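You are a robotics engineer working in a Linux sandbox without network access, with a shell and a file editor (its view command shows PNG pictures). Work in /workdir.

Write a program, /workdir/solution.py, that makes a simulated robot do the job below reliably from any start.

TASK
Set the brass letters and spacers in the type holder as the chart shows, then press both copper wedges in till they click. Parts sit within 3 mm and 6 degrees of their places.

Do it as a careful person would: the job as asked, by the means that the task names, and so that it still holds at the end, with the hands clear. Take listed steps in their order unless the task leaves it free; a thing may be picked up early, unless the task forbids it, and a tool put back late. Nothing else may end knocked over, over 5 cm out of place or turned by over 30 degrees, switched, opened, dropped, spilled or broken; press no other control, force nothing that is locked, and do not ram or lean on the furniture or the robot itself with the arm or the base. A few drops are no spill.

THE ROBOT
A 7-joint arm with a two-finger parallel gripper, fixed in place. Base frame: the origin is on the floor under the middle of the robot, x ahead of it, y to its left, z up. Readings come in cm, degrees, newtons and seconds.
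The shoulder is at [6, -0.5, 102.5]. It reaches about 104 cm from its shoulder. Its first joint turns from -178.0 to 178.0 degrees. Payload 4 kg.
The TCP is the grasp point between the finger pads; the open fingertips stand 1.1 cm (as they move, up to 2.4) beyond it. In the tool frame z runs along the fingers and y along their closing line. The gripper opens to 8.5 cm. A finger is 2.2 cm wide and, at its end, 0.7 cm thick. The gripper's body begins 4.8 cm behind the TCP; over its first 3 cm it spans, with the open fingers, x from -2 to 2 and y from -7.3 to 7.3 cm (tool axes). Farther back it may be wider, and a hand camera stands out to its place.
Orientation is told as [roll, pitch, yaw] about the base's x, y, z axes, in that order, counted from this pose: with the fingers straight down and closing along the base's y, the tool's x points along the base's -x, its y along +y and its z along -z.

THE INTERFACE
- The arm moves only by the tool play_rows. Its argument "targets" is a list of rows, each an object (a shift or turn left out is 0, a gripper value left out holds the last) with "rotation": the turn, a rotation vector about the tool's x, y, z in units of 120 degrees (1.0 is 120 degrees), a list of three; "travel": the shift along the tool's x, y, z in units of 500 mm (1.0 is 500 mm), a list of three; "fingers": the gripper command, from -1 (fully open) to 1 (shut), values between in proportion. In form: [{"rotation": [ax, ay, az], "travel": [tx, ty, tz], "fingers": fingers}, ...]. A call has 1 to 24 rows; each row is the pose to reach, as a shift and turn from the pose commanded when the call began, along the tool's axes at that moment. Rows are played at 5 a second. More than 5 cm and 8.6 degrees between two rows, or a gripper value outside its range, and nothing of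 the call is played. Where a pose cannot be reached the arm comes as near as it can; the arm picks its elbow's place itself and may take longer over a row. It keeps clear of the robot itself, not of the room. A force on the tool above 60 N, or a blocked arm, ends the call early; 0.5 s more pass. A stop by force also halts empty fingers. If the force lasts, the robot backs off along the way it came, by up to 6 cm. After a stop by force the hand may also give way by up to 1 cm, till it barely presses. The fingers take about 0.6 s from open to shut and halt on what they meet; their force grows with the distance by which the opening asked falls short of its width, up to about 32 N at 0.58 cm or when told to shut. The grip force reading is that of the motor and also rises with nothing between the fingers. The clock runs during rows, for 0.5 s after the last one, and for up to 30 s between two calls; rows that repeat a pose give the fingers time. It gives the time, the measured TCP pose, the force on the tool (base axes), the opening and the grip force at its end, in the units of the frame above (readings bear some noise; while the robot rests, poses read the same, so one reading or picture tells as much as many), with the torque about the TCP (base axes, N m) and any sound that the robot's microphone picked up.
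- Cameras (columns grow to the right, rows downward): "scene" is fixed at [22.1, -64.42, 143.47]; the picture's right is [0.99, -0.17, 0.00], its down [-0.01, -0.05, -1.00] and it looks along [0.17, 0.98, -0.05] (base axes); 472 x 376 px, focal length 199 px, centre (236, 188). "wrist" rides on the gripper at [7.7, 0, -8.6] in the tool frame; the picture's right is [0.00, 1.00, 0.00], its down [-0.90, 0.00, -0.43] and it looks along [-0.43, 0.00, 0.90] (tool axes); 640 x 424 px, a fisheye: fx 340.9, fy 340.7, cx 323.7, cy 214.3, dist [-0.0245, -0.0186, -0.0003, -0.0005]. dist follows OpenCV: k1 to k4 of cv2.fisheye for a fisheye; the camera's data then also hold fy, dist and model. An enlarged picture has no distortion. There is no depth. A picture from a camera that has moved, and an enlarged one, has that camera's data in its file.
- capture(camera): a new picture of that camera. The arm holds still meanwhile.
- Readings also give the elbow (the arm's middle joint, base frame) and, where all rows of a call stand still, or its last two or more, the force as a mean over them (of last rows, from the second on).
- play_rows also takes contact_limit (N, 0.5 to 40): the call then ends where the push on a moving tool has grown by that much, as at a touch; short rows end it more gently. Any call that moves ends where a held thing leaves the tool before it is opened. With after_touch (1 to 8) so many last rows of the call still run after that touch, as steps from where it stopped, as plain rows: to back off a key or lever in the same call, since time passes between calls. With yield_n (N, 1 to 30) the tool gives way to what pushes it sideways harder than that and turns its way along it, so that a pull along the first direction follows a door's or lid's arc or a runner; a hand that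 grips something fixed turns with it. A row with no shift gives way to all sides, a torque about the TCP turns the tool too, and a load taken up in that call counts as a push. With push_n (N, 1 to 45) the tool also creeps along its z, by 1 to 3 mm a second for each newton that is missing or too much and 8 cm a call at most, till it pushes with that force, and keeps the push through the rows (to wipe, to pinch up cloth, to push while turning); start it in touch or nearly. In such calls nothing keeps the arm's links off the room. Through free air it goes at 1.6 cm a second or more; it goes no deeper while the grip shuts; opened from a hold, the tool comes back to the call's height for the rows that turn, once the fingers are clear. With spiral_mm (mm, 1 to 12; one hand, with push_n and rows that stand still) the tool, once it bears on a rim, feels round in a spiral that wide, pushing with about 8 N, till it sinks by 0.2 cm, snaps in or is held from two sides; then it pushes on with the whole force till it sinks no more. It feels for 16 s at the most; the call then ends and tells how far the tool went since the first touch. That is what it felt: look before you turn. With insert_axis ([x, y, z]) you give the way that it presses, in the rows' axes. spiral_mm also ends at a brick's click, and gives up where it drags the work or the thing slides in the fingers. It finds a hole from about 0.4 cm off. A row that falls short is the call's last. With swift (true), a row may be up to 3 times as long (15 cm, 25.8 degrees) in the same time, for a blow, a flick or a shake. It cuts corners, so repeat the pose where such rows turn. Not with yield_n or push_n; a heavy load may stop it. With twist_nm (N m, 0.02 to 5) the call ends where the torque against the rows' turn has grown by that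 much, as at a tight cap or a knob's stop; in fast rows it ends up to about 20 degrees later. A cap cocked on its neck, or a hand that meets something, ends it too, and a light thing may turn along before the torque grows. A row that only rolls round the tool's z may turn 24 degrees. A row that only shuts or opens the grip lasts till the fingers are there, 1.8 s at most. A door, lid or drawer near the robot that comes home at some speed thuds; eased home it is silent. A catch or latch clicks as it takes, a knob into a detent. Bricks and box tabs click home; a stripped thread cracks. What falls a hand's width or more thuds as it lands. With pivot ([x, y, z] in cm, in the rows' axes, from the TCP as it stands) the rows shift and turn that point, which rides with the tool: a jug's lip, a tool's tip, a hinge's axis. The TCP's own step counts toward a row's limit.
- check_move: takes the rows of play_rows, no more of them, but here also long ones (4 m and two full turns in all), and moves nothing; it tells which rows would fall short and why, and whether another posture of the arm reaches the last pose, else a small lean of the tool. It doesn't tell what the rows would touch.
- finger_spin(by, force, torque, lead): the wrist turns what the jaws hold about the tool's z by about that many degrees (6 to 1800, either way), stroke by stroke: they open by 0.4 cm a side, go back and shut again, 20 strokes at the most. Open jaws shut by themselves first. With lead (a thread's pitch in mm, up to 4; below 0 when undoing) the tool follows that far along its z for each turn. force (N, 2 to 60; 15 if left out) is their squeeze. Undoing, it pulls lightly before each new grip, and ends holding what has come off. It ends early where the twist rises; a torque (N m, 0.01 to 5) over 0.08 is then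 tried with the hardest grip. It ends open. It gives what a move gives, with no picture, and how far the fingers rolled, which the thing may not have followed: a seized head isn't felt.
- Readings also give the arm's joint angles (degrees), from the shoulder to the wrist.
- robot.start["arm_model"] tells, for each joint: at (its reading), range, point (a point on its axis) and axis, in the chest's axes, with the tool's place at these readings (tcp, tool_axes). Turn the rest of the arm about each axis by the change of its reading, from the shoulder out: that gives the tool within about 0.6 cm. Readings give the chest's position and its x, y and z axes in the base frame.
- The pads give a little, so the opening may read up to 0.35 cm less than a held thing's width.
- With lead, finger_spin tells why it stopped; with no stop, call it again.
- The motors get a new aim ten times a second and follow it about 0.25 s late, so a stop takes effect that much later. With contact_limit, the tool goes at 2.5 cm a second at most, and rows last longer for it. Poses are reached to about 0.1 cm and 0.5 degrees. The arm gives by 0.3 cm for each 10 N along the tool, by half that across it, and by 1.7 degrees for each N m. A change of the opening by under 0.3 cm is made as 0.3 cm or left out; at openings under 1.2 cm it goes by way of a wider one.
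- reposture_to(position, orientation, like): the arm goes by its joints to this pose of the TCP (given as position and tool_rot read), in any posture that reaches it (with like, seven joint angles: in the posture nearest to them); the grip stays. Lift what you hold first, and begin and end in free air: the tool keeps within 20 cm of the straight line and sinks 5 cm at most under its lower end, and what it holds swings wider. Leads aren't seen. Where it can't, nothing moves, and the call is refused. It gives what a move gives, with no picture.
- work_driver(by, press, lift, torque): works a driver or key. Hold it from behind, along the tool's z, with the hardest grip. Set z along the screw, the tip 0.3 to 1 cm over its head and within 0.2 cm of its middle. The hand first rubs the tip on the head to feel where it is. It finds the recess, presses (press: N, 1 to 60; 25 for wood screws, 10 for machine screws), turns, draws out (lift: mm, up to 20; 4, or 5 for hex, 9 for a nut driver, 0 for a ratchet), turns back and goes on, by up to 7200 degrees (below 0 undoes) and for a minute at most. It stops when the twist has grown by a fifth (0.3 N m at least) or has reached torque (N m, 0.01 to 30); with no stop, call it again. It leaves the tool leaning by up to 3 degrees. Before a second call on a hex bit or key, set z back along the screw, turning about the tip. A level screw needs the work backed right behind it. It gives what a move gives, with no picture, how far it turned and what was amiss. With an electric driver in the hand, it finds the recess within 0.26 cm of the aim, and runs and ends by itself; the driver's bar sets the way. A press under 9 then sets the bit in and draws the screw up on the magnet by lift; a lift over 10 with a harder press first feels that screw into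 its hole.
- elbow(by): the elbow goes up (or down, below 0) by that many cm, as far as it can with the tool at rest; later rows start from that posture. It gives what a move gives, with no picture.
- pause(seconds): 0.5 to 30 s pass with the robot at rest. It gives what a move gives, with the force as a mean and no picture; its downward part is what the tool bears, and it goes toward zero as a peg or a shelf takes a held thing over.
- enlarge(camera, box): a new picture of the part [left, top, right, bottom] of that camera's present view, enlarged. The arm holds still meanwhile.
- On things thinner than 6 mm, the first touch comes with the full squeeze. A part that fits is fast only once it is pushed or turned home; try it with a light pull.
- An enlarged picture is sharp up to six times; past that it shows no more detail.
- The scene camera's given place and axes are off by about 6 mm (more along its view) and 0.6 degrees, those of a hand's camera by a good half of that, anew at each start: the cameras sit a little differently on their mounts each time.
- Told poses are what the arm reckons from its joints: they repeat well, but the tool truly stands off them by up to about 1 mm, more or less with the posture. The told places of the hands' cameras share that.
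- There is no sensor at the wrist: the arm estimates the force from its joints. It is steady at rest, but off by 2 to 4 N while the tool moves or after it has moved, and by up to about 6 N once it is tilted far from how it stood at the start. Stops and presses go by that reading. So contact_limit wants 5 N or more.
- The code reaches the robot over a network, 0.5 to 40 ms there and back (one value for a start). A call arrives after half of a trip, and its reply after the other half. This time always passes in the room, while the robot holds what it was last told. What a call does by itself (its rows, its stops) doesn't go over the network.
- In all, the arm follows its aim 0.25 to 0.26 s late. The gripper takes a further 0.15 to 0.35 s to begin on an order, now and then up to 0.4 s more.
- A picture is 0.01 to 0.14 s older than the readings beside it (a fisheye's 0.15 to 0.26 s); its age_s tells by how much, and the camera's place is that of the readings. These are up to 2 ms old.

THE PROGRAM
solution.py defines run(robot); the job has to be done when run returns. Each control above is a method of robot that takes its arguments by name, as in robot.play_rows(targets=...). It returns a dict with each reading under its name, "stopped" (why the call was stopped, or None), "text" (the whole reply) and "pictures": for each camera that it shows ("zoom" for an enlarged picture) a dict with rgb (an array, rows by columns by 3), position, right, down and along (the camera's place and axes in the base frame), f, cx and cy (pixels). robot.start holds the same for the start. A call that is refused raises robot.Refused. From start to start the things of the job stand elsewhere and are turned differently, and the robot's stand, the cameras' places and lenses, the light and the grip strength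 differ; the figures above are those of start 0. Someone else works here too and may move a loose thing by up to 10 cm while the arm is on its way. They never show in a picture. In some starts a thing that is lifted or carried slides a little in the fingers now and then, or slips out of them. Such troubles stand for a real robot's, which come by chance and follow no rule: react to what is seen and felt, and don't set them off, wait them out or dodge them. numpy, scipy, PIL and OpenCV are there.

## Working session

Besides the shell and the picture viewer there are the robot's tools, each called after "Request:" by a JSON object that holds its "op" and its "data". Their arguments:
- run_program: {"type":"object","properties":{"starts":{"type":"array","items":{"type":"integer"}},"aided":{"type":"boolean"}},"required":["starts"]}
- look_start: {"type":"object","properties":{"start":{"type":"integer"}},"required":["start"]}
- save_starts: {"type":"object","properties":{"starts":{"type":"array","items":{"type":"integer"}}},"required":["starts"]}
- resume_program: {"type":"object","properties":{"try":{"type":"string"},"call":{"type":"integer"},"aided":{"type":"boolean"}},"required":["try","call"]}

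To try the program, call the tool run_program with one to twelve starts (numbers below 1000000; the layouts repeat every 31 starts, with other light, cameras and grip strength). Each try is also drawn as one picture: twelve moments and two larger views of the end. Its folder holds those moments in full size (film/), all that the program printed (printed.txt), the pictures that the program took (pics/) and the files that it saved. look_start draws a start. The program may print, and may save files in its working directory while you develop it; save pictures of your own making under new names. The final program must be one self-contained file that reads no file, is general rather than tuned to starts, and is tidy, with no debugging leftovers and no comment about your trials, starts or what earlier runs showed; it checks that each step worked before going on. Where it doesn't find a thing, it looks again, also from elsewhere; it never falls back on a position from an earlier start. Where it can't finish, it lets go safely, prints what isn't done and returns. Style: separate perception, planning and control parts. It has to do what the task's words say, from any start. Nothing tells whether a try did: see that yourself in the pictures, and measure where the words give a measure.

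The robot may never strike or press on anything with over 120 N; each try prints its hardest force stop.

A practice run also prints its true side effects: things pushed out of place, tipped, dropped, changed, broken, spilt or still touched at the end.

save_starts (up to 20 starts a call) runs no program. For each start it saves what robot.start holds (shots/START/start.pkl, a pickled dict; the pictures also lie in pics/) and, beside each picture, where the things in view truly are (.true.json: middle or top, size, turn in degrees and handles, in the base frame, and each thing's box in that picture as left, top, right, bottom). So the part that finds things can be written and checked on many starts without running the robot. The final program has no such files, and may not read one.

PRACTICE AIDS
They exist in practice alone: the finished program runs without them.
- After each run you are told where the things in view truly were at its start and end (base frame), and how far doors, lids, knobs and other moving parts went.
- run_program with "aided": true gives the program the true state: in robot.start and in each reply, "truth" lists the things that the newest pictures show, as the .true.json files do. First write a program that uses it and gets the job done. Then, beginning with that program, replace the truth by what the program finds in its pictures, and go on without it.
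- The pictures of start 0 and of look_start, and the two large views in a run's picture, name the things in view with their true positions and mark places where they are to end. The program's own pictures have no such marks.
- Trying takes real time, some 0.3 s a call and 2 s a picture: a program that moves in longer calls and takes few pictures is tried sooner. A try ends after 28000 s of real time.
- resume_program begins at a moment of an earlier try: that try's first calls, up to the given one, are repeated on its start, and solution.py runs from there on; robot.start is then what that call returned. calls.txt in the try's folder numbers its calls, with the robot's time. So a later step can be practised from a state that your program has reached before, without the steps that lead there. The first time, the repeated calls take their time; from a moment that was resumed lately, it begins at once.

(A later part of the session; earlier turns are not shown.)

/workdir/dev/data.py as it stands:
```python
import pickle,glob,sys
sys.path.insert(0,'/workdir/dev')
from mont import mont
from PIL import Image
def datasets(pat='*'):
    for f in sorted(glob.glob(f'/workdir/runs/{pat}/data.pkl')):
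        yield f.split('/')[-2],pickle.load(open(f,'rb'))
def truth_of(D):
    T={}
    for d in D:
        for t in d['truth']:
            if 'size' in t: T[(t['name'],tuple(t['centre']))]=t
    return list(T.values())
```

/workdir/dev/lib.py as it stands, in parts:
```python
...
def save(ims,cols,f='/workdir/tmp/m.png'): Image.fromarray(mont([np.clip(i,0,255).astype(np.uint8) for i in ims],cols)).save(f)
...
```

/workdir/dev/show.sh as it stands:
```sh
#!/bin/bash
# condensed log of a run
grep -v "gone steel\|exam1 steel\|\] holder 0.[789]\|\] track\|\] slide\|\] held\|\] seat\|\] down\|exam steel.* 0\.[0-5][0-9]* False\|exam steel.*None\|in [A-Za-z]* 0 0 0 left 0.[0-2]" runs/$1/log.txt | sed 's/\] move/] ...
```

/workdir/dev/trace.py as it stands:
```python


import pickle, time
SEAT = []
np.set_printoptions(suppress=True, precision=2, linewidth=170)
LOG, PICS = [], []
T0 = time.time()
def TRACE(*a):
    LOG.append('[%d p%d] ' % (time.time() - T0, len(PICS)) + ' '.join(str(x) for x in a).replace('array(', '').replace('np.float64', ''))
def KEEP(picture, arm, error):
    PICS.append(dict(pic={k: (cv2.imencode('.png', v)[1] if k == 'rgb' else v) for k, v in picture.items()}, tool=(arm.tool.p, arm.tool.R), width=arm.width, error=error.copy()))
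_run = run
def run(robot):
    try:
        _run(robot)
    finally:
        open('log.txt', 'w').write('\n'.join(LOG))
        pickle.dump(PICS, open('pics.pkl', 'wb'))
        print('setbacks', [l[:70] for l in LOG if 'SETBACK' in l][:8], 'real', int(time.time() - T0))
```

```bash
cd /workdir && du -sh runs/019_*/* | sort -h | tail -12; dev/show.sh 019_start5 | sed -n '/INJECT/,$p' | grep -v "exam steel\|tumbled spacer\|gone " | head -150
```

```text
181M	runs/019_start8/pics.pkl
190M	runs/019_start8/pics
257M	runs/019_start9/pics.pkl
258M	runs/019_start9/pics
598M	runs/019_start4/pics.pkl
672M	runs/019_start7/pics
675M	runs/019_start7/pics.pkl
782M	runs/019_start4/pics
839M	runs/019_start3/pics.pkl
846M	runs/019_start3/pics
857M	runs/019_start5/pics.pkl
883M	runs/019_start5/pics
[424 p118] INJECT N [7.76 0.19 0. ]
[426 p118] SETBACK injected
[440 p122] exam brass 0.7 [ 2.22 -12.99 1.4 ] ('N', [46.4 , 43.39, 89.38]), (-0.0), -89) 0.83 False
[440 p122] head 0.03
[445 p123] head -0.25
[472 p130] MOVE N [46.4 43.39 89.38] open 2.9 [ 1. -0.] ([47.98, 42.68, 89.38]), [-15., 0.]))
[506 p133] exam brass 1.0 [ 3.76 -12.46 1.4 ] ('O', [47.92, 42.77, 89.35]), (-0.0), 75) 0.82 False
[506 p133] head 0.02
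[511 p134] head 0.23
[513 p134] MOVE N [47.92 42.77 89.35] open 2.9 [-105. -0.] ([42.67, 37.39, 89.34]), [-164., -0.]))
[546 p137] exam brass 1.0 [ 4. -19.75 1.4 ] ('O', [42.74, 37.53, 89.34]), (0.0), 15) 0.87 False
[546 p137] head 0.06
[551 p138] head 0.4
[551 p138] MOVE N [42.74 37.53 89.34] open 3.4 [-75. 57.] ([45.85, 34.2 , 89.58]), [-259., -33.]))
[587 p141] exam brass 1.0 [ 8.73 -19.58 1.4 ] ('N', [45.88, 34.17, 89.58]), (1.0), 101) 0.89 False
[587 p141] MOVE N [45.88 34.17 89.58] open 3.4 [-259. -0.] None
[600 p142] INJECT N [ 3.11 -1.42 0. ]
[602 p142] SETBACK injected
[619 p146] exam1 brass 0.91 [ -1.2 -18.74 1.4 ] 0.91
[663 p148] tumbled N [40.4 42.65 91.38] [-1. 0. 0.01] 0.9
[666 p148] exam brass 0.91 [ -0.6 -18.14 1.4 ] ('N', [40.41, 42.65, 91.38]), (0.0), 26) 0.9 False
[666 p148] head 0.36
[721 p165] MOVE N [40.41 42.65 91.38] open 3.4 [-64. 57.] ([45.85, 34.2 , 89.58]), [-229., -33.]))
[757 p169] exam brass 1.0 [ 8.49 -19.39 1.4 ] ('N', [45.8 , 34.3 , 89.58]), (1.0), -50) 0.89 False
[757 p169] MOVE N [45.8 34.3 89.58] open 3.4 [-140. -0.] ([45.85, 34.2 , 89.58]), [-79., 0.]))
[783 p172] exam brass 1.0 [ 8.48 -19.76 1.4 ] ('N', [45.81, 34.27, 89.57]), (1.0), -169) 0.87 False
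[783 p172] MOVE N [45.81 34.27 89.57] open 3.4 [-169. -0.] None
[814 p176] MOVE A [42.59 65.63 89.58] open 3.4 [-186. 49.] ([23.62, 56.52, 90.08]), [-17., 49.]))
[853 p179] exam brass 1.0 [-23.2 -19.82 1.4 ] ('A', [23.59, 56.52, 90.08]), (1.0), 163) 0.89 False
[853 p179] MOVE A [23.59 56.52 90.08] open 3.4 [-17. -0.] None
[891 p183] MOVE H [52.51 42.56 89.58] open 3.4 [-227. -0.] None
[909 p184] INJECT H [1.52 1.93 0. ]
[912 p184] SETBACK injected
[925 p188] exam1 brass 0.86 [ -2.8 -16.29 1.4 ] 0.83
[970 p190] tumbled M [41. 45.45 91.09] [ 1. -0.01 -0.02] 0.88
[970 p190] exam brass 0.86 [ -2.2 -15.49 1.4 ] ('M', [41. , 45.45, 91.09]), (-0.0), -92) 0.88 True
[990 p191] MOVE H [41. 45.45 91.09] open 2.9 [-182. -0.] ([49.05, 43.74, 89.53]), [-45., 1.]))
[1027 p195] exam brass 1.0 [ 4. -10.8 1.4] ('H', [49. , 43.78, 89.3 ]), (0.0), -135) 0.85 False
[1027 p195] head 0.0
[1032 p196] head 0.28
[1033 p196] MOVE H [49. 43.78 89.3 ] open 3.4 [-45. -28.] ([52.22, 40.55, 89.58]), [-49., 62.]))
[1044 p197] INJECT H [ 8.96 -0.53 0. ]
[1045 p197] > 873.2 heard: thud, thud
[1047 p197] SETBACK injected
[1071 p204] exam brass 0.25 [ 1.79 -21.57 1.4 ] ('H', [39.53, 37.3 , 89.3 ]), (0.0), 135) 0.78 False
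[1081 p206] exam brass 0.25 [ 2.39 -21.37 1.4 ] ('H', [39.52, 37.29, 89.3 ]), (0.0), 135) 0.84 False
[1142 p229] exam brass 0.24 [ 1.79 -21.57 1.4 ] ('H', [39.57, 37.27, 89.3 ]), (0.0), 135) 0.78 False
[1153 p231] exam brass 0.24 [ 2.19 -21.37 1.4 ] ('H', [39.5 , 37.32, 89.3 ]), (-0.0), 135) 0.84 False
[1215 p251] exam brass 0.23 [ 1.79 -21.57 1.4 ] ('H', [39.53, 37.28, 89.3 ]), (0.0), 135) 0.77 False
[1227 p253] exam brass 0.23 [ 2.39 -21.37 1.4 ] ('H', [39.51, 37.28, 89.3 ]), (0.0), 135) 0.81 False
[1339 p297] exam brass 0.41 [ 1.8 -21.6 1.4] ('O', [39.55, 37.35, 89.38]), (-0.0), -45) 0.8 False
[1350 p299] exam brass 0.41 [ 2.4 -21.4 1.4] ('O', [39.5 , 37.26, 89.34]), (0.0), 135) 0.77 False
[1606 p385] exam brass 0.35 [ 1.79 -21.57 1.4 ] ('H', [39.57, 37.27, 89.3 ]), (-0.0), 135) 0.79 False
[1616 p387] exam brass 0.35 [ 2.39 -21.37 1.4 ] ('H', [39.51, 37.29, 89.3 ]), (-0.0), 135) 0.83 False
[2067 p529] exam brass 0.36 [ 1.8 -21.6 1.4] ('H', [39.55, 37.29, 89.3 ]), (0.0), 135) 0.8 False
[2078 p531] exam brass 0.36 [ 2.4 -21.4 1.4] ('O', [39.51, 37.25, 89.34]), (-0.0), 136) 0.74 False
[2725 p751] exam brass 0.29 [ 1.8 -21.6 1.4] ('H', [39.58, 37.34, 89.3 ]), (-0.0), -45) 0.8 False
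[2735 p753] exam brass 0.29 [ 2.4 -21.4 1.4] ('H', [39.5 , 37.31, 89.3 ]), (-0.0), 135) 0.83 False
[2942 p831] exam brass 0.42 [-39.4 -16. 1.4] ('M', [14.33, 71.72, 89.58]), (1.0), 40) 0.9 False
[3769 p1128] exam brass 0.24 [ 1.8 -21.6 1.4] ('H', [39.54, 37.28, 89.3 ]), (0.0), 135) 0.79 False
[3780 p1130] exam brass 0.24 [ 2.4 -21.4 1.4] ('H', [39.51, 37.3 , 89.3 ]), (-0.0), 135) 0.82 False
[3788 p1131] MOVE spacer [38.98 36.32 89.48] open 3.4 [-235. -0.] None
[3795 p1132] SETBACK a part is no longer where it was
[3806 p1134] exam brass 0.65 [ 1.95 -22.18 1.4 ] ('O', [39.61, 37.37, 89.34]), (0.0), -45) 0.87 False
[3806 p1134] head -0.29
[3990 p1203] MOVE spacer [59.77 30.16 89.98] open 3.4 [79. -0.] None
[4013 p1204] INJECT spacer [-4.6 2.25 0. ]
[4016 p1204] SETBACK injected
[4032 p1210] head 0.22
[4233 p1288] MOVE spacer [69.22 26.4 89.98] open 2.5 [-165. 15.] ([59.61, 24.63, 89.98]), [-65., 15.]))
[4262 p1291] head 0.32
[4454 p1364] MOVE spacer [59.55 24.64 89.98] open 3.4 [-245. -0.] None
[4471 p1367] SETBACK a part has slid too far in the fingers
[4488 p1371] head 0.3
[4688 p1446] MOVE spacer [29.54 53.12 89.48] open 3.4 [-203. -0.] None
[4926 p1526] MOVE E [31.64 71.35 89.58] open 3.4 [-108. 15.] ([28.91, 53.33, 89.58]), [-23., 15.]))
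[4956 p1529] exam brass 1.0 [-16.98 -18.04 1.4 ] ('E', [28.98, 53.37, 89.58]), (1.0), 157) 0.87 False
[5138 p1600] MOVE E [28.98 53.37 89.58] open 3.4 [-23. -0.] None
[5376 p1678] MOVE D [46.34 49.81 89.57] open 3.4 [-266. -0.] None
[5393 p1679] > 4928.5 stopped in row 4: the held thing left the tool; the commanded pose is now the measured one
[5393 p1679] SETBACK a part slipped out of the fingers
[5559 p1737] MOVE D [39.61 37.37 89.34] open 3.4 [-135. -0.] ([44.78, 33.14, 89.34]), [-49., 0.]))
[5572 p1738] > 5087.4 stopped in row 11: the held thing left the tool; the commanded pose is now the measured one
[5572 p1738] SETBACK a part slipped out of the fingers
[5594 p1742] exam1 brass 0.85 [ -2.79 -18.74 1.4 ] 0.77
[5638 p1744] tumbled H [39.01 43.47 90.75] [0.69 0.72 0.02] 0.86
[5638 p1744] exam brass 0.85 [ -2.39 -18.34 1.4 ] ('H', [39.01, 43.47, 90.75]), (0.0), 46) 0.86 True
[5656 p1746] exam brass 0.7 [-2.19 -8.34 1.4 ] ('D', [46.39, 49.79, 89.57]), (1.0), -86) 0.85 False
[5718 p1774] MOVE D [39.01 43.47 90.75] open 3.8 [-135. -0.] ([42.67, 37.39, 89.31]), [-104., 46.]))
[5733 p1775] INJECT H [ 9.42 -1.23 0. ]
[5736 p1775] SETBACK injected
[5750 p1779] exam brass 0.7 [ 6.85 -22.11 1.4 ] ('H', [42.97, 33.79, 89.38]), (0.0), 51) 0.84 False
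[5750 p1779] head 0.04
[5755 p1780] head 0.36
[5802 p1802] MOVE D [46.39 49.79 89.57] open 3.4 [-266. -0.] None
[5862 p1812] MOVE A [19.2 52.47 89.58] open 3.4 [-78. -0.] None
[5872 p1813] > 5331.1 stopped in row 8: the held thing left the tool; the commanded pose is now the measured one
[5872 p1813] SETBACK a part slipped out of the fingers
[5894 p1819] exam brass 0.76 [-21.8 -20. 1.4] ('A', [24.51, 55.98, 89.95]), (0.0), 146) 0.9 False
[5894 p1819] head 0.33
[5983 p1857] MOVE A [24.51 55.98 89.95] open 3.3 [-34. -0.] ([24.68, 57.58, 89.95]), [-138., -0.]))
[6017 p1860] exam brass 1.0 [-23.03 -18.67 1.4 ] ('N', [24.61, 57.64, 89.88]), (-0.0), 42) 0.76 False
[6017 p1860] head 0.09
[6022 p1861] head 0.35
[6022 p1861] MOVE A [24.61 57.64 89.88] open 2.5 [-228. -33.] ([24.68, 57.58, 90.08]), [-198., 57.]))
[6028 p1862] SETBACK a part is no longer where it was
[6038 p1864] exam brass 1.0 [-23.09 -18.71 1.4 ] ('A', [24.6 , 57.68, 89.95]), (0.0), 42) 0.93 False
[6038 p1864] head 0.07
[6043 p1865] head 0.44
[6043 p1865] MOVE A [24.6 57.68 89.95] open 2.5 [-228. -33.] ([24.68, 57.58, 90.08]), [-138., 57.]))
[6077 p1868] exam brass 1.0 [-22.99 -18.54 1.4 ] ('A', [24.65, 57.59, 90.08]), (1.0), 42) 0.9 False
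[6077 p1868] MOVE A [24.65 57.59 90.08] open 3.4 [-138. -0.] None
[6116 p1872] MOVE M [14.33 71.72 89.58] open 3.7 [-50. 15.] ([20.45, 63.95, 90.08]), [-13., 15.]))
[6132 p1873] > 5563.1 stopped in row 10: the held thing left the tool; the commanded pose is now the measured one
[6132 p1873] SETBACK a part slipped out of the fingers
[6132 p1873] reposture [ 57.7 63.8 -63. 32.3 38.7 96.3 78.6] [ 70.28 55.35 0. 33.51 -15.29 93.03 96.37]
[6189 p1891] exam brass 0.4 [-32.83 -14.17 1.4 ] ('M', [20.58, 67.95, 90.02]), (0.0), -128) 0.91 False
[6189 p1891] head 0.1
[6193 p1892] head 0.4
[6193 p1892] reposture [ 27.5 69.3 -57.5 62.7 -9.1 58.3 91.7] [ 49.24 56.83 0. 63.82 -62.62 76.82 118.12]
[6208 p1895] MOVE M [20.58 67.95 90.02] open 3.4 [-38. 15.] ([20.45, 63.95, 90.03]), [-13., 15.]))
[6236 p1898] exam brass 1.0 [-30.14 -16.79 1.4 ] ('M', [20.41, 64.01, 90.09]), (-1.0), 167) 0.87 False
[6236 p1898] head 0.31
[6238 p1898] MOVE M [20.41 64.01 90.09] open 3.4 [-13. -33.] ([22.56, 59.71, 90.03]), [-196., 57.]))
[6277 p1901] exam brass 1.0 [-26.28 -18.28 1.4 ] ('M', [22.47, 59.83, 90.08]), (1.0), -15) 0.92 False
[6277 p1901] MOVE M [22.47 59.83 90.08] open 3.4 [-195. -0.] None
[6317 p1905] MOVE spacer [34.57 56.24 89.18] open 2.9 [-231. -0.] ([49.05, 43.74, 89.18]), [-45., 0.]))
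[6350 p1908] head 0.31
[6352 p1908] MOVE spacer [49.2 43.73 89.18] open 3.6 [-135. -0.] ([49.05, 43.74, 89.18]), [-195., -0.]))
[6380 p1911] head 0.47
[6382 p1911] MOVE spacer [49.02 43.81 89.17] open 3.6 [-195. -0.] ([49.05, 43.74, 89.18]), [-195., -0.]))
[6407 p1914] head 0.53
[6409 p1914] MOVE spacer [49.12 43.8 89.17] open 3.6 [-194. -0.] ([49.05, 43.74, 89.18]), [-195., -0.]))
[6435 p1917] head 0.52
[6437 p1917] MOVE spacer [49.16 43.71 89.18] open 3.6 [-195. -0.] ([49.05, 43.74, 89.18]), [-195., -0.]))
[6466 p1920] head 0.49
[6468 p1920] MOVE spacer [48.99 43.77 89.18] open 3.6 [-195. -0.] ([49.05, 43.74, 89.18]), [-195., -0.]))
[6495 p1923] head 0.51
[6497 p1923] MOVE spacer [49.1 43.79 89.18] open 3.4 [-105. -0.] ([49.05, 43.74, 89.18]), [-45., -0.]))
[6524 p1926] head 0.32
[6526 p1926] MOVE spacer [49.01 43.85 89.18] open 3.6 [-135. -0.] ([49.05, 43.74, 89.18]), [-195., -0.]))
[6555 p1929] head 0.51
[6558 p1929] MOVE spacer [49.04 43.74 89.17] open 3.6 [-195. -0.] ([49.05, 43.74, 89.18]), [-195., -0.]))
[6585 p1932] head 0.48
[6587 p1932] MOVE spacer [49.12 43.75 89.17] open 3.6 [-195. -0.] ([49.05, 43.74, 89.18]), [-195., -0.]))
[6614 p1935] head 0.48
[6616 p1935] MOVE spacer [49.13 43.75 89.17] open 3.6 [-195. -0.] ([49.05, 43.74, 89.18]), [-195., -0.]))
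[6643 p1938] head 0.48
[6645 p1938] MOVE spacer [49.05 43.84 89.17] open 3.6 [-195. -0.] ([49.05, 43.74, 89.18]), [-195., -0.]))
[6672 p1941] head 0.48
```

```bash
cd /workdir && dev/show.sh 019_start5 | sed -n '/^\[6672/,$p' | grep -v "exam steel\|tumbled spacer\|gone \|head " | head -30; echo; echo ==== 7; dev/show.sh 019_start7 | sed -n '/INJECT/,$p' | grep -v "exam steel\|tumbled spacer\|gone \|head " | head -100; cat runs/019_start7/printed.txt | head -20
```

```text
[6674 p1941] MOVE spacer [49.15 43.79 89.18] open 3.6 [-195. -0.] ([49.05, 43.74, 89.18]), [-195., -0.]))
[6703 p1944] MOVE spacer [49.02 43.7 89.18] open 3.6 [-195. -0.] ([49.05, 43.74, 89.18]), [-195., -0.]))
[6732 p1947] MOVE spacer [49.13 43.78 89.18] open 3.6 [-195. -0.] ([49.05, 43.74, 89.18]), [-195., -0.]))
[6762 p1950] MOVE spacer [49.12 43.81 89.17] open 3.6 [-195. -0.] ([49.05, 43.74, 89.18]), [-195., -0.]))

==== 7
[2528 p748] INJECT E [ 2.3 -1.06 0. ]
[2531 p748] SETBACK injected
[2546 p752] exam1 brass 0.82 [ -9.96 -18.95 1.4 ] 0.72
[2582 p754] tumbled E [30.14 37.9 90.73] [-0.81 -0.01 -0.59] 0.88
[2582 p754] exam brass 0.82 [ -9.56 -18.35 1.4 ] ('E', [30.14, 37.9 , 90.73]), (-0.6), 87) 0.88 True
[2769 p818] MOVE E [30.14 37.9 90.73] open 3.4 [-183. -33.] ([42.26, 36.26, 89.11]), [-45., 3.]))
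[2806 p822] exam brass 1.0 [ -0.55 -10.84 1.4 ] ('L', [42.08, 36.3 , 89.06]), (-0.0), 45) 0.87 False
[2983 p884] MOVE E [28.87 34.82 89.6 ] open 4.2 [-158. 25.] ([40.12, 29.9 , 89.35]), [-49., 25.]))
[2998 p885] width 0.0
[2999 p885] SETBACK the fingers didn't close on the part
[3253 p951] MOVE E [42.08 36.3 89.06] open 3.4 [-45. -0.] ([42.26, 36.26, 89.06]), [-75., -0.]))
[3285 p954] exam brass 1.0 [ -0.49 -10.75 1.4 ] ('L', [42.22, 36.26, 89.06]), (-0.0), 15) 0.84 False
[3481 p1015] MOVE E [42.22 36.26 89.06] open 3.4 [-75. 62.] ([42.26, 36.26, 89.54]), [-45., -28.]))
[3511 p1018] exam brass 1.0 [ -0.68 -10.61 1.4 ] ('E', [42.14, 36.29, 89.54]), (1.0), -45) 0.86 False
[3817 p1088] MOVE E [42.14 36.29 89.54] open 3.4 [-45. -0.] None
[3831 p1090] holder 0.32 [-0.7 0.59 0. ] -3.2
[3992 p1144] MOVE D [ 9.75 60.62 89.53] open 3.4 [35. -0.] None
[4145 p1195] MOVE A [50.91 31.02 89.53] open 3.4 [-162. -0.] ([47.54, 30.94, 89.54]), [-53., 0.]))
[4159 p1196] INJECT A [ 3.09 -1.55 0. ]
[4161 p1196] SETBACK injected
[4177 p1200] exam1 brass 0.92 [-10.92 -16.96 1.4 ] 0.85
[4221 p1202] tumbled A [31.1 40.4 91.37] [ 0.01 1. -0.01] 0.84
[4224 p1202] exam brass 0.92 [-10.32 -15.96 1.4 ] ('A', [31.1 , 40.4 , 91.34]), (-0.0), -130) 0.84 False
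[4458 p1274] MOVE A [31.1 40.4 91.34] open 3.8 [-130. -0.] ([42.26, 36.26, 89.34]), [-75., 0.]))
[4493 p1278] exam brass 1.0 [ -0.54 -10.84 1.4 ] ('A', [42.23, 36.33, 89.33]), (0.0), -75) 0.81 False
[4622 p1326] MOVE A [29.71 35.6 89.58] open 4.3 [ 22. -20.] ([40.12, 29.9 , 89.34]), [-49., 51.]))
[4634 p1327] SETBACK a part is no longer where it was
[4794 p1387] MOVE A [42.23 36.33 89.33] open 3.6 [-165. -0.] ([42.26, 36.26, 89.34]), [-45., 0.]))
[4810 p1388] INJECT A [20.13 15.22 -2. ]
[4813 p1388] SETBACK injected
[4914 p1432] exam brass 0.8 [ 18.84 -17.76 1.4 ] ('A', [51.37, 17.83, 89.91]), (-0.0), 128) 0.9 False
[5079 p1511] MOVE A [51.37 17.83 89.91] open 3.4 [-142. -28.] ([51.75, 18.2 , 90.04]), [-68., 62.]))
[5110 p1514] exam brass 1.0 [ 19. -16.97 1.4 ] ('A', [51.71, 18.21, 90.04]), (1.0), 112) 0.89 False
[5203 p1555] MOVE A [51.71 18.21 90.04] open 3.4 [-248. -0.] None
[5245 p1559] reposture [ 84.9 34.4 51.9 79. -26.9 79.3 -36. ] [ 55.53 28.35 0. 77.69 0.09 73.91 -58.45]
[5392 p1615] MOVE M [29.96 59.87 89.53] open 3.4 [28. -0.] None
[5622 p1668] MOVE spacer [66.43 8.97 89.44] open 3.0 [-242. -0.] ([59.16, 14.99, 89.94]), [-74., -0.]))
[5638 p1669] no path [66.49 8.89 97.52] [-242. 0.] [32.27 47.47 97.54] [89. 30.]
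[5699 p1683] MOVE spacer [59.09 14.97 89.94] open 3.4 [-164. -0.] ([59.16, 14.99, 89.94]), [-74., 0.]))
[5745 p1686] MOVE spacer [59.08 15.05 89.94] open 3.0 [-164. -0.] ([59.16, 14.99, 89.94]), [-74., 0.]))
[5786 p1689] MOVE spacer [59.13 14.95 89.94] open 3.4 [-164. -0.] ([59.16, 14.99, 89.94]), [-74., 0.]))
[5831 p1692] MOVE spacer [59.15 14.97 89.94] open 3.0 [-165. -0.] ([59.16, 14.99, 89.94]), [-74., 0.]))
[5876 p1695] MOVE spacer [59.2 14.98 89.94] open 3.4 [-164. -0.] ([59.16, 14.99, 89.94]), [-74., 0.]))
[5920 p1698] MOVE spacer [59.15 15.02 89.94] open 3.0 [-164. -0.] ([59.16, 14.99, 89.94]), [-74., 0.]))
[5964 p1701] MOVE spacer [59.17 14.99 89.94] open 3.4 [-165. -0.] ([59.16, 14.99, 89.94]), [-74., 0.]))
[6013 p1704] MOVE spacer [59.09 15.05 89.94] open 3.0 [-164. -0.] ([59.16, 14.99, 89.94]), [-74., 0.]))
[6056 p1707] MOVE spacer [59.07 15.06 89.94] open 3.4 [-164. -0.] ([59.16, 14.99, 89.94]), [-74., 0.]))
[6099 p1710] MOVE spacer [59.05 15.03 89.94] open 3.0 [-165. -0.] ([59.16, 14.99, 89.94]), [-74., 0.]))
[6117 p1711] INJECT spacer [ 5.93 -3.06 0. ]
[6120 p1711] SETBACK injected
[6288 p1776] MOVE spacer [30.01 35.59 91.44] open 3.4 [-173. -0.] None
[6298 p1777] INJECT spacer [21.92 13.3 -2. ]
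[6300 p1777] SETBACK injected
[6666 p1943] MOVE spacer [45.88 16.76 90.15] open 3.1 [ 59. -33.] ([43.29, 26.71, 89.44]), [-54., 41.]))
[6801 p1989] MOVE spacer [43.26 26.71 89.44] open 3.4 [-144. -0.] None
[6814 p1990] INJECT spacer [11.4 0.88 0. ]
[6817 p1990] SETBACK injected
[6991 p2068] MOVE spacer [41.03 31.76 89.34] open 3.0 [-157. -0.] ([41.18, 30.96, 89.34]), [-49., 0.]))
[7022 p2071] MOVE spacer [41.04 31.01 89.34] open 3.0 [-49. 57.] ([41.18, 30.96, 89.44]), [-229., -33.]))
Not done: wedge of row 1 is not set; the wedge of row 1 has not clicked; spacer of row 2 is not set; wedge of row 2 is not set; the wedge of row 2 has not clicked
setbacks ['[2531 p748] SETBACK injected', "[2999 p885] SETBACK the fingers didn't close on the part", '[4161 p1196] SETBACK injected', '[4634 p1327] SETBACK a part is no longer where it was', '[4813 p1388] SETBACK injected', '[6120 p1711] SETBACK injected', '[6300 p1777] SETBACK injected', '[6817 p1990] SETBACK injected'] real 7051
```

```bash
cd /workdir && grep -n "" runs/019_start7/log.txt | sed -n '/^[0-9]*:\[2806/,/^[0-9]*:\[3010/p' | grep -v "gone steel\|exam1 steel" | cut -c1-170 | grep -v "exam steel.*None" | head -50; ls runs/019_start7/pics | head -8; ls runs/019_start7/pics | wc -l; cat dev/lib.py
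```

```text
650:[2806 p822] exam brass 1.0 [ -0.55 -10.84   1.4 ] ('L', [42.08, 36.3 , 89.06]), (-0.0), 45) 0.87 False
651:[2806 p822]   head 0.02
652:[2811 p823]   head 0.38
655:[2828 p829] exam steel 0.71 [ -3.8 -28.2   1.4] ('spacer', [27.21, 26.53, 89.34]), (-0.0), -32) 0.56 False
657:[2836 p832] exam steel 0.76 [ -7.4 -28.2   1.4] ('spacer', [24.79, 28.85, 89.14]), (-0.0), -27) 0.56 False
678:[2893 p856] exam steel 0.72 [ -2.8 -28.2   1.4] ('spacer', [27.93, 25.86, 89.34]), (-0.0), -34) 0.53 False
680:[2902 p859] exam steel 0.77 [ -6.2 -28.4   1.4] ('spacer', [25.94, 28.3 , 89.44]), (-1.0), 45) 0.57 False
682:[2910 p862] exam steel 0.76 [ -9.8 -28.2   1.4] ('spacer', [22.93, 30.88, 89.34]), (-0.0), -23) 0.53 False
689:[2937 p872] exam steel 0.72 [ -3.4 -28.2   1.4] ('spacer', [27.57, 26.25, 89.34]), (0.0), -33) 0.58 False
691:[2945 p875] exam steel 0.77 [ -6.8 -28.4   1.4] ('spacer', [25.28, 28.67, 89.14]), (0.0), -28) 0.57 False
699:[2983 p884] move E [28.87 34.82 89.6 ] open 4.2 [-158.   25.] ([40.12, 29.9 , 89.35]), [-49.,  25.]))
700:[2992 p885] track spacer 0.67 1.0
701:[2998 p885] width 0.0
702:[2999 p885] SETBACK the fingers didn't close on the part
703:[3004 p887] exam steel 0.7 [ -3.4 -28.4   1.4] ('spacer', [27.5 , 26.32, 89.34]), (-0.0), -33) 0.57 False
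705:[3012 p890] exam steel 0.76 [ -7.  -28.4   1.4] ('spacer', [25.08, 28.78, 89.14]), (-0.0), -27) 0.57 False
740:[3218 p938] exam steel 0.7 [ -4.2 -28.2   1.4] ('spacer', [26.91, 26.77, 89.34]), (-0.0), -32) 0.56 False
742:[3226 p941] exam steel 0.76 [ -7.8 -28.4   1.4] ('spacer', [24.51, 29.26, 89.14]), (-0.0), -26) 0.59 False
744:[3234 p944] exam steel 0.69 [-11.6 -28.2   1.4] ('spacer', [21.95, 31.84, 89.34]), (-0.0), -47) 0.53 False
752:[3253 p951] move E [42.08 36.3  89.06] open 3.4 [-45.  -0.] ([42.26, 36.26, 89.06]), [-75.,  -0.]))
753:[3257 p952] track L 0.87 1.0
754:[3275 p952] down 0.83
755:[3285 p954] exam brass 1.0 [ -0.49 -10.75   1.4 ] ('L', [42.22, 36.26, 89.06]), (-0.0), 15) 0.84 False
756:[3285 p954]   head 0.06
757:[3290 p955]   head 0.45
781:[3403 p986] exam steel 0.69 [ -3.8 -28.2   1.4] ('spacer', [27.47, 26.43, 89.14]), (0.0), -32) 0.53 False
783:[3411 p989] exam steel 0.75 [ -7.2 -28.4   1.4] ('spacer', [25.01, 28.9 , 89.14]), (-0.0), -27) 0.56 False
791:[3437 p999] exam steel 0.68 [ -1.4 -28.4   1.4] ('spacer', [28.4 , 23.94, 89.44]), (1.0), 144) 0.54 False
793:[3445 p1002] exam steel 0.72 [ -4.8 -28.2   1.4] ('spacer', [26.55, 27.32, 89.34]), (0.0), -31) 0.54 False
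795:[3453 p1005] exam steel 0.78 [ -8.4 -28.2   1.4] ('spacer', [24.16, 29.64, 89.14]), (-0.0), -25) 0.56 False
797:[3462 p1008] exam steel 0.72 [-12.  -28.2   1.4] ('spacer', [21.71, 32.21, 89.44]), (-1.0), 132) 0.5 False
805:[3481 p1015] move E [42.22 36.26 89.06] open 3.4 [-75.  62.] ([42.26, 36.26, 89.54]), [-45., -28.]))
806:[3484 p1016] track L 0.73 1.0
807:[3504 p1016] down 0.79
808:[3511 p1018] exam brass 1.0 [ -0.68 -10.61   1.4 ] ('E', [42.14, 36.29, 89.54]), (1.0), -45) 0.86 False
840:[3698 p1061] exam steel 0.69 [ -3.8 -28.2   1.4] ('spacer', [27.22, 26.49, 89.34]), (-0.0), -32) 0.6 False
842:[3706 p1064] exam steel 0.76 [ -7.2 -28.2   1.4] ('spacer', [25.02, 28.94, 89.14]), (0.0), -27) 0.57 False
853:[3793 p1081] exam steel 0.71 [ -4.4 -28.4   1.4] ('spacer', [26.81, 26.91, 89.34]), (0.0), -31) 0.54 False
855:[3802 p1084] exam steel 0.77 [ -7.8 -28.2   1.4] ('spacer', [25.19, 30.1 , 89.34]), (-0.0), 45) 0.52 False
857:[3813 p1087] exam steel 0.71 [-11.6 -28.2   1.4] ('spacer', [21.95, 31.95, 89.44]), (-1.0), 133) 0.51 False
859:[3817 p1088] move E [42.14 36.29 89.54] open 3.4 [-45.  -0.] None
860:[3819 p1089] track E 0.85 0.89
861:[3831 p1090] holder 0.32 [-0.7   0.59  0.  ] -3.2
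862:[3855 p1094] holder 0.82 [ 0.01 -0.05  0.  ] -0.1
863:[3857 p1095] held E steady 0.66 slid 0.73 [-0.11 -0.    0.  ] 0.0
864:[3870 p1095] in E 0 0 0 left 0.02
865:[3873 p1095] slide 0.15
866:[3879 p1096] holder 0.87 [0.01 0.03 0.  ] 0.0
867:[3880 p1096] seat sp 0.76 +0.00 -0.02 | D 0.84 +0.01 +0.00 | N 0.91 +0.00 +0.00 | A 0.90 +0.02 +0.06 | H 0.89 -0.01 +0.00 | sp 0.93 +0.07 -0.02 | we 0.67 -0.19 +0.36 
895:[3946 p1126] exam steel 0.67 [ -1.  -28.2   1.4] ('spacer', [29.24, 24.7 , 89.44]), (1.0), 144) 0.52 False
000_scene.json
000_scene.png
000_wrist.json
000_wrist.png
003_wrist.json
003_wrist.png
005_zoom.json
005_zoom.png
4148
import sys,glob,pickle; sys.path.insert(0,'/workdir/dev')
from data import *
import numpy as np; np.set_printoptions(suppress=True,precision=3,linewidth=160)
exec(''.join(open(f).read() for f in sorted(glob.glob('/workdir/src/*.py'))+['/workdir/dev/trace.py']))
R0=np.diag([-1.,1,-1])
def tool_of(d): return Pose(np.array(d['position']),Rotation.from_euler('xyz',d['tool_rot'],degrees=True).as_matrix()@R0)
ERRS=pickle.load(open('/workdir/tmp/errs_free.pkl','rb'))
ZOFF={'010_start37':.2,'010_start35':-.18,'010_start42':-.1}
def view_of(name,d,cal=True):
    t=tool_of(d); v=View.of_picture(d['pic'],finger_screens(t,d['width']))
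    return v.remounted(t,ERRS[name]) if cal else v
def true_holder(D):
    h=[t for t in truth_of(D) if t['name']=='type holder'][0]
    H=Pose.level(h['centre'],h['yaw']); return Pose(H([-4.25,0,1]),H.R)
def save(ims,cols,f='/workdir/tmp/m.png'): Image.fromarray(mont([np.clip(i,0,255).astype(np.uint8) for i in ims],cols)).save(f)
def draw(img,view,outline,pose,col=(0,255,0),hidden=()):
    m,px,sp,n=edge_pieces(view,outline,pose,hidden)
    for p,s in zip(px,sp): cv2.line(img,tuple(((p-s*.6)*16).astype(int)),tuple(((p+s*.6)*16).astype(int)),col,1,cv2.LINE_AA,4)
def load_pics(run):
    P=pickle.load(open(f'/workdir/runs/{run}/pics.pkl','rb'))
    def get(n):
        d=P[n-1]; pic=dict(d['pic']); pic['rgb']=cv2.imdecode(pic['rgb'],1); tool=Pose(*d['tool'])
        v=View.of_picture(pic,finger_screens(tool,d['width']-.1)).remounted(tool,d['error']); v.tool=tool; return v
    return get
```

```bash
cd /workdir && for r in 3 4 5 7 8 9; do echo "== $r"; grep "exam steel" runs/019_start$r/log.txt | awk '{q=$(NF-1); if (q>=0.6) print}' | sed 's/  */ /g' | cut -c1-130 | awk '{q=$(NF-1); if (q<0.82 && q>=0.64) print}' | head -14; done; cat > tmp/pp.py <<'E'
import sys,pickle
# split a big pickle lazily is impossible; use the pics dir instead
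E
ls runs/019_start7/pics | grep -n "png" | sed -n '884,890p'
```

```text
== 3
== 4
[408 p92] exam steel 0.68 [ 15.41 -28.14 1.4 ] ('spacer', [30.63, 16.56, 89.47]), (-1.0), 45) 0.64 False
[1015 p275] exam steel 0.61 [-13.39 -29.14 1.4 ] ('spacer', [ 9.78, 36.57, 89.37]), (-0.0), -1) 0.67 False
[2628 p778] exam steel 0.36 [-12.6 -29.34 1.4 ] ('spacer', [10.2 , 35.62, 89.17]), (-0.0), -2) 0.65 False
== 5
[2669 p729] exam steel 0.77 [ 23.4 -28. 1.4] ('spacer', [50.33, 17.77, 89.18]), (0.0), -45) 0.66 False
[2998 p853] exam steel 0.78 [ 24.8 -28. 1.4] ('spacer', [51.26, 16.79, 89.18]), (0.0), 135) 0.64 False
[3011 p858] exam steel 0.76 [ 21. -28.2 1.4] ('spacer', [48.72, 19.37, 89.38]), (-0.0), -44) 0.66 False
[3408 p991] exam steel 0.76 [ 20.4 -28.2 1.4] ('spacer', [48.31, 20.15, 89.48]), (-1.0), 45) 0.64 False
[3443 p1005] exam steel 0.78 [ 24.6 -28. 1.4] ('spacer', [51.14, 16.9 , 89.18]), (0.0), 135) 0.65 False
[3451 p1008] exam steel 0.76 [ 20.8 -28.2 1.4] ('spacer', [48.46, 19.65, 89.18]), (0.0), -44) 0.65 False
[3494 p1025] exam steel 0.76 [ 21.4 -28. 1.4] ('spacer', [48.87, 19.22, 89.18]), (-0.0), -44) 0.66 False
[3540 p1043] exam steel 0.76 [ 22. -28.2 1.4] ('spacer', [49.21, 18.9 , 89.18]), (0.0), -44) 0.7 False
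[3585 p1061] exam steel 0.77 [ 22. -28.2 1.4] ('spacer', [49.37, 18.74, 89.38]), (-0.0), -44) 0.71 False
[3632 p1078] exam steel 0.77 [ 22.2 -28.2 1.4] ('spacer', [49.54, 18.52, 89.38]), (-0.0), -45) 0.68 False
[3670 p1092] exam steel 0.78 [ 25.8 -28. 1.4] ('spacer', [51.66, 15.5 , 89.48]), (-1.0), 135) 0.64 False
[3680 p1095] exam steel 0.77 [ 22. -28.2 1.4] ('spacer', [49.41, 18.68, 89.38]), (-0.0), -44) 0.7 False
[3724 p1112] exam steel 0.77 [ 22.2 -28. 1.4] ('spacer', [49.41, 18.69, 89.18]), (-0.0), -44) 0.69 False
[3833 p1144] exam steel 0.78 [ 26.8 -28. 1.4] ('spacer', [52.65, 15.44, 89.18]), (-0.0), -44) 0.65 False
== 7
[2620 p759] exam steel 0.45 [ -9.2 -21.8 1.4] ('spacer', [28.87, 34.82, 89.6 ]), (0.1), -3) 0.7 True
[4266 p1207] exam steel 0.54 [ -8.88 -20.41 1.4 ] ('spacer', [29.71, 35.6 , 89.58]), (0.1), -3) 0.71 True
== 8
[96 p21] exam steel 0.71 [-40.4 -3.6 1.4] ('spacer', [19.54, 69.55, 89.55]), (1.0), 31) 0.81 False
[455 p98] exam steel 0.53 [ -4.4 -28.6 1.4] ('spacer', [27.02, 26.97, 89.45]), (-0.0), -31) 0.64 False
[556 p139] exam steel 0.58 [ -4.4 -29. 1.4] ('spacer', [27.47, 26.67, 89.55]), (-1.0), 136) 0.67 False
[564 p142] exam steel 0.48 [ -8.2 -28.6 1.4] ('spacer', [23.9 , 28.56, 89.25]), (-0.0), -26) 0.65 False
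[573 p145] exam steel 0.67 [-11.46 -28.48 1.4 ] ('spacer', [22.43, 31.98, 89.55]), (-1.0), 45) 0.69 False
[818 p183] exam steel 0.6 [ 4.63 -21.54 1.4 ] ('spacer', [38.66, 25.37, 89.55]), (-1.0), 3) 0.79 False
[949 p213] exam steel 0.45 [-18.32 -27.95 1.4 ] ('spacer', [17.53, 36.57, 89.55]), (-1.0), 135) 0.7 False
[958 p216] exam steel 0.56 [-15.26 -28.28 1.4 ] ('spacer', [19.7 , 34.34, 89.45]), (0.0), -45) 0.66 False
[967 p219] exam steel 0.58 [-18.86 -28.08 1.4 ] ('spacer', [17.12, 37.27, 89.55]), (-1.0), 45) 0.67 False
[975 p222] exam steel 0.55 [-22.12 -28.35 1.4 ] ('spacer', [14.1 , 38.48, 89.45]), (0.0), -7) 0.65 False
[1215 p247] exam steel 0.51 [ -2.85 -28.35 1.4 ] ('spacer', [28.26, 25.72, 89.45]), (-0.0), -34) 0.65 False
[1305 p283] exam steel 0.62 [ -7.45 -28.55 1.4 ] ('spacer', [24.96, 28.94, 89.45]), (0.0), -27) 0.67 False
[1330 p292] exam steel 0.61 [-17.94 -28.16 1.4 ] ('spacer', [17.79, 36.25, 89.25]), (-0.0), -45) 0.65 False
[1582 p319] exam steel 0.52 [-11.65 -28.75 1.4 ] ('spacer', [22.24, 31.87, 89.55]), (-1.0), 135) 0.67 False
== 9
1768:2593_wrist.png
1770:2595_wrist.png
1772:2597_wrist.png
1774:2599_wrist.png
1776:2601_wrist.png
1778:2603_wrist.png
1780:2606_wrist.png
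```

```bash
cd /workdir && ls runs/019_start7/pics/*.png | sort -t/ -k4 -n | sed -n '757,762p;886,888p'; python3 - <<'E'
import glob,re
from PIL import Image
import numpy as np
fs=sorted(glob.glob('/workdir/runs/019_start7/pics/*.png'),key=lambda f:int(f.split('/')[-1].split('_')[0]))
ims=[Image.open(fs[i+1]).convert('RGB').resize((400,400)) if 'zoom' in fs[i+1] else Image.open(fs[i+1]).convert('RGB').resize((400,265)) for i in (756,757,758,759,885,1207)]
M=Image.new('RGB',(1200,800))
for k,i in enumerate(ims): M.paste(i,((k%3)*400,(k//3)*400))
M.save('/workdir/tmp/m.png')
E
```

```text
runs/019_start7/pics/1623_wrist.png
runs/019_start7/pics/1624_zoom.png
runs/019_start7/pics/1626_wrist.png
runs/019_start7/pics/1629_wrist.png
runs/019_start7/pics/1630_zoom.png
runs/019_start7/pics/1632_wrist.png
runs/019_start7/pics/1880_wrist.png
runs/019_start7/pics/1882_zoom.png
runs/019_start7/pics/1889_wrist.png
```

View /workdir/tmp/m.png

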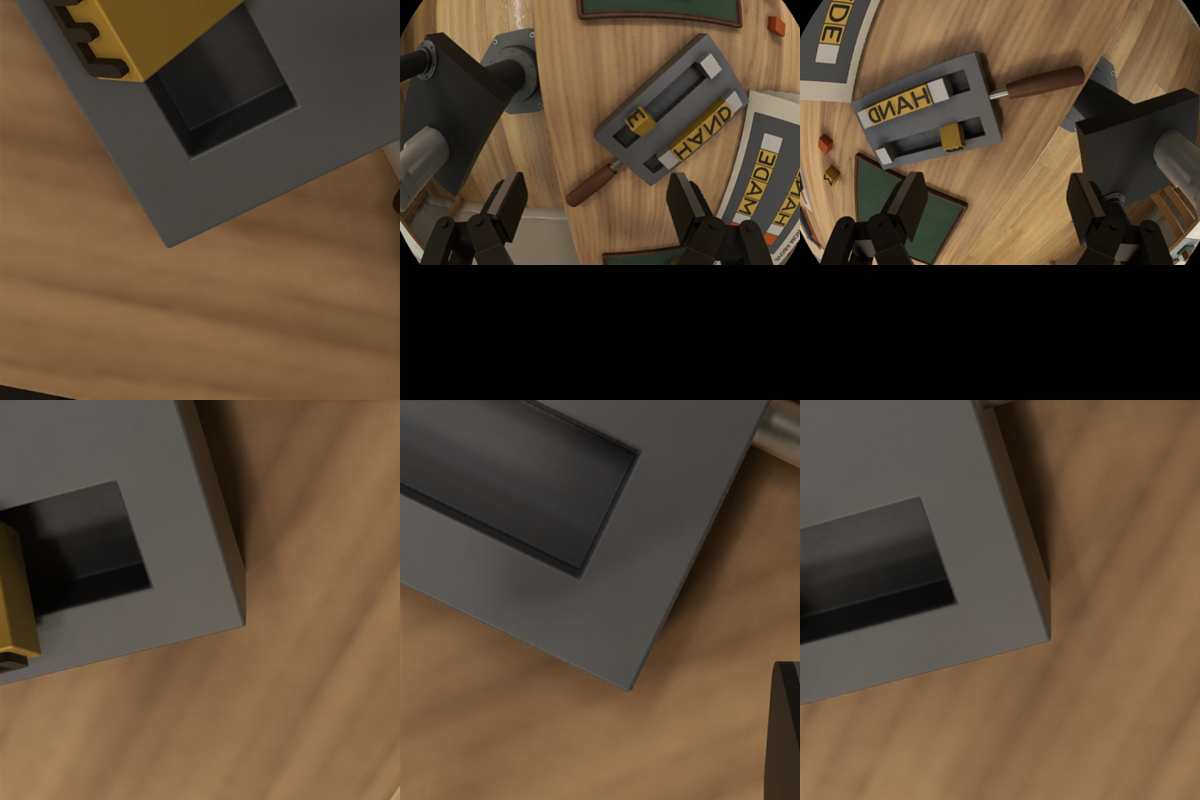

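```bash
cd /workdir && python3 - <<'E'
import glob,re
from PIL import Image
import numpy as np
def pic(run,n):
    fs=sorted(glob.glob(f'/workdir/runs/{run}/pics/*.png'),key=lambda f:int(f.split('/')[-1].split('_')[0]))
    f=fs[n+1]; return Image.open(f).convert('RGB').resize((265,265) if 'zoom' in f else (400,265))
M=Image.new('RGB',(1330,530))
for k,(r,n) in enumerate([('019_start7',832),('019_start5',1043),('019_start8',145),('019_start4',275)]):
    x,y=(k%2)*665,(k//2)*265
    M.paste(pic(r,n-1),(x,y)); M.paste(pic(r,n),(x+400,y))
M.save('/workdir/tmp/m.png')
E
```

```text
(no output)
```

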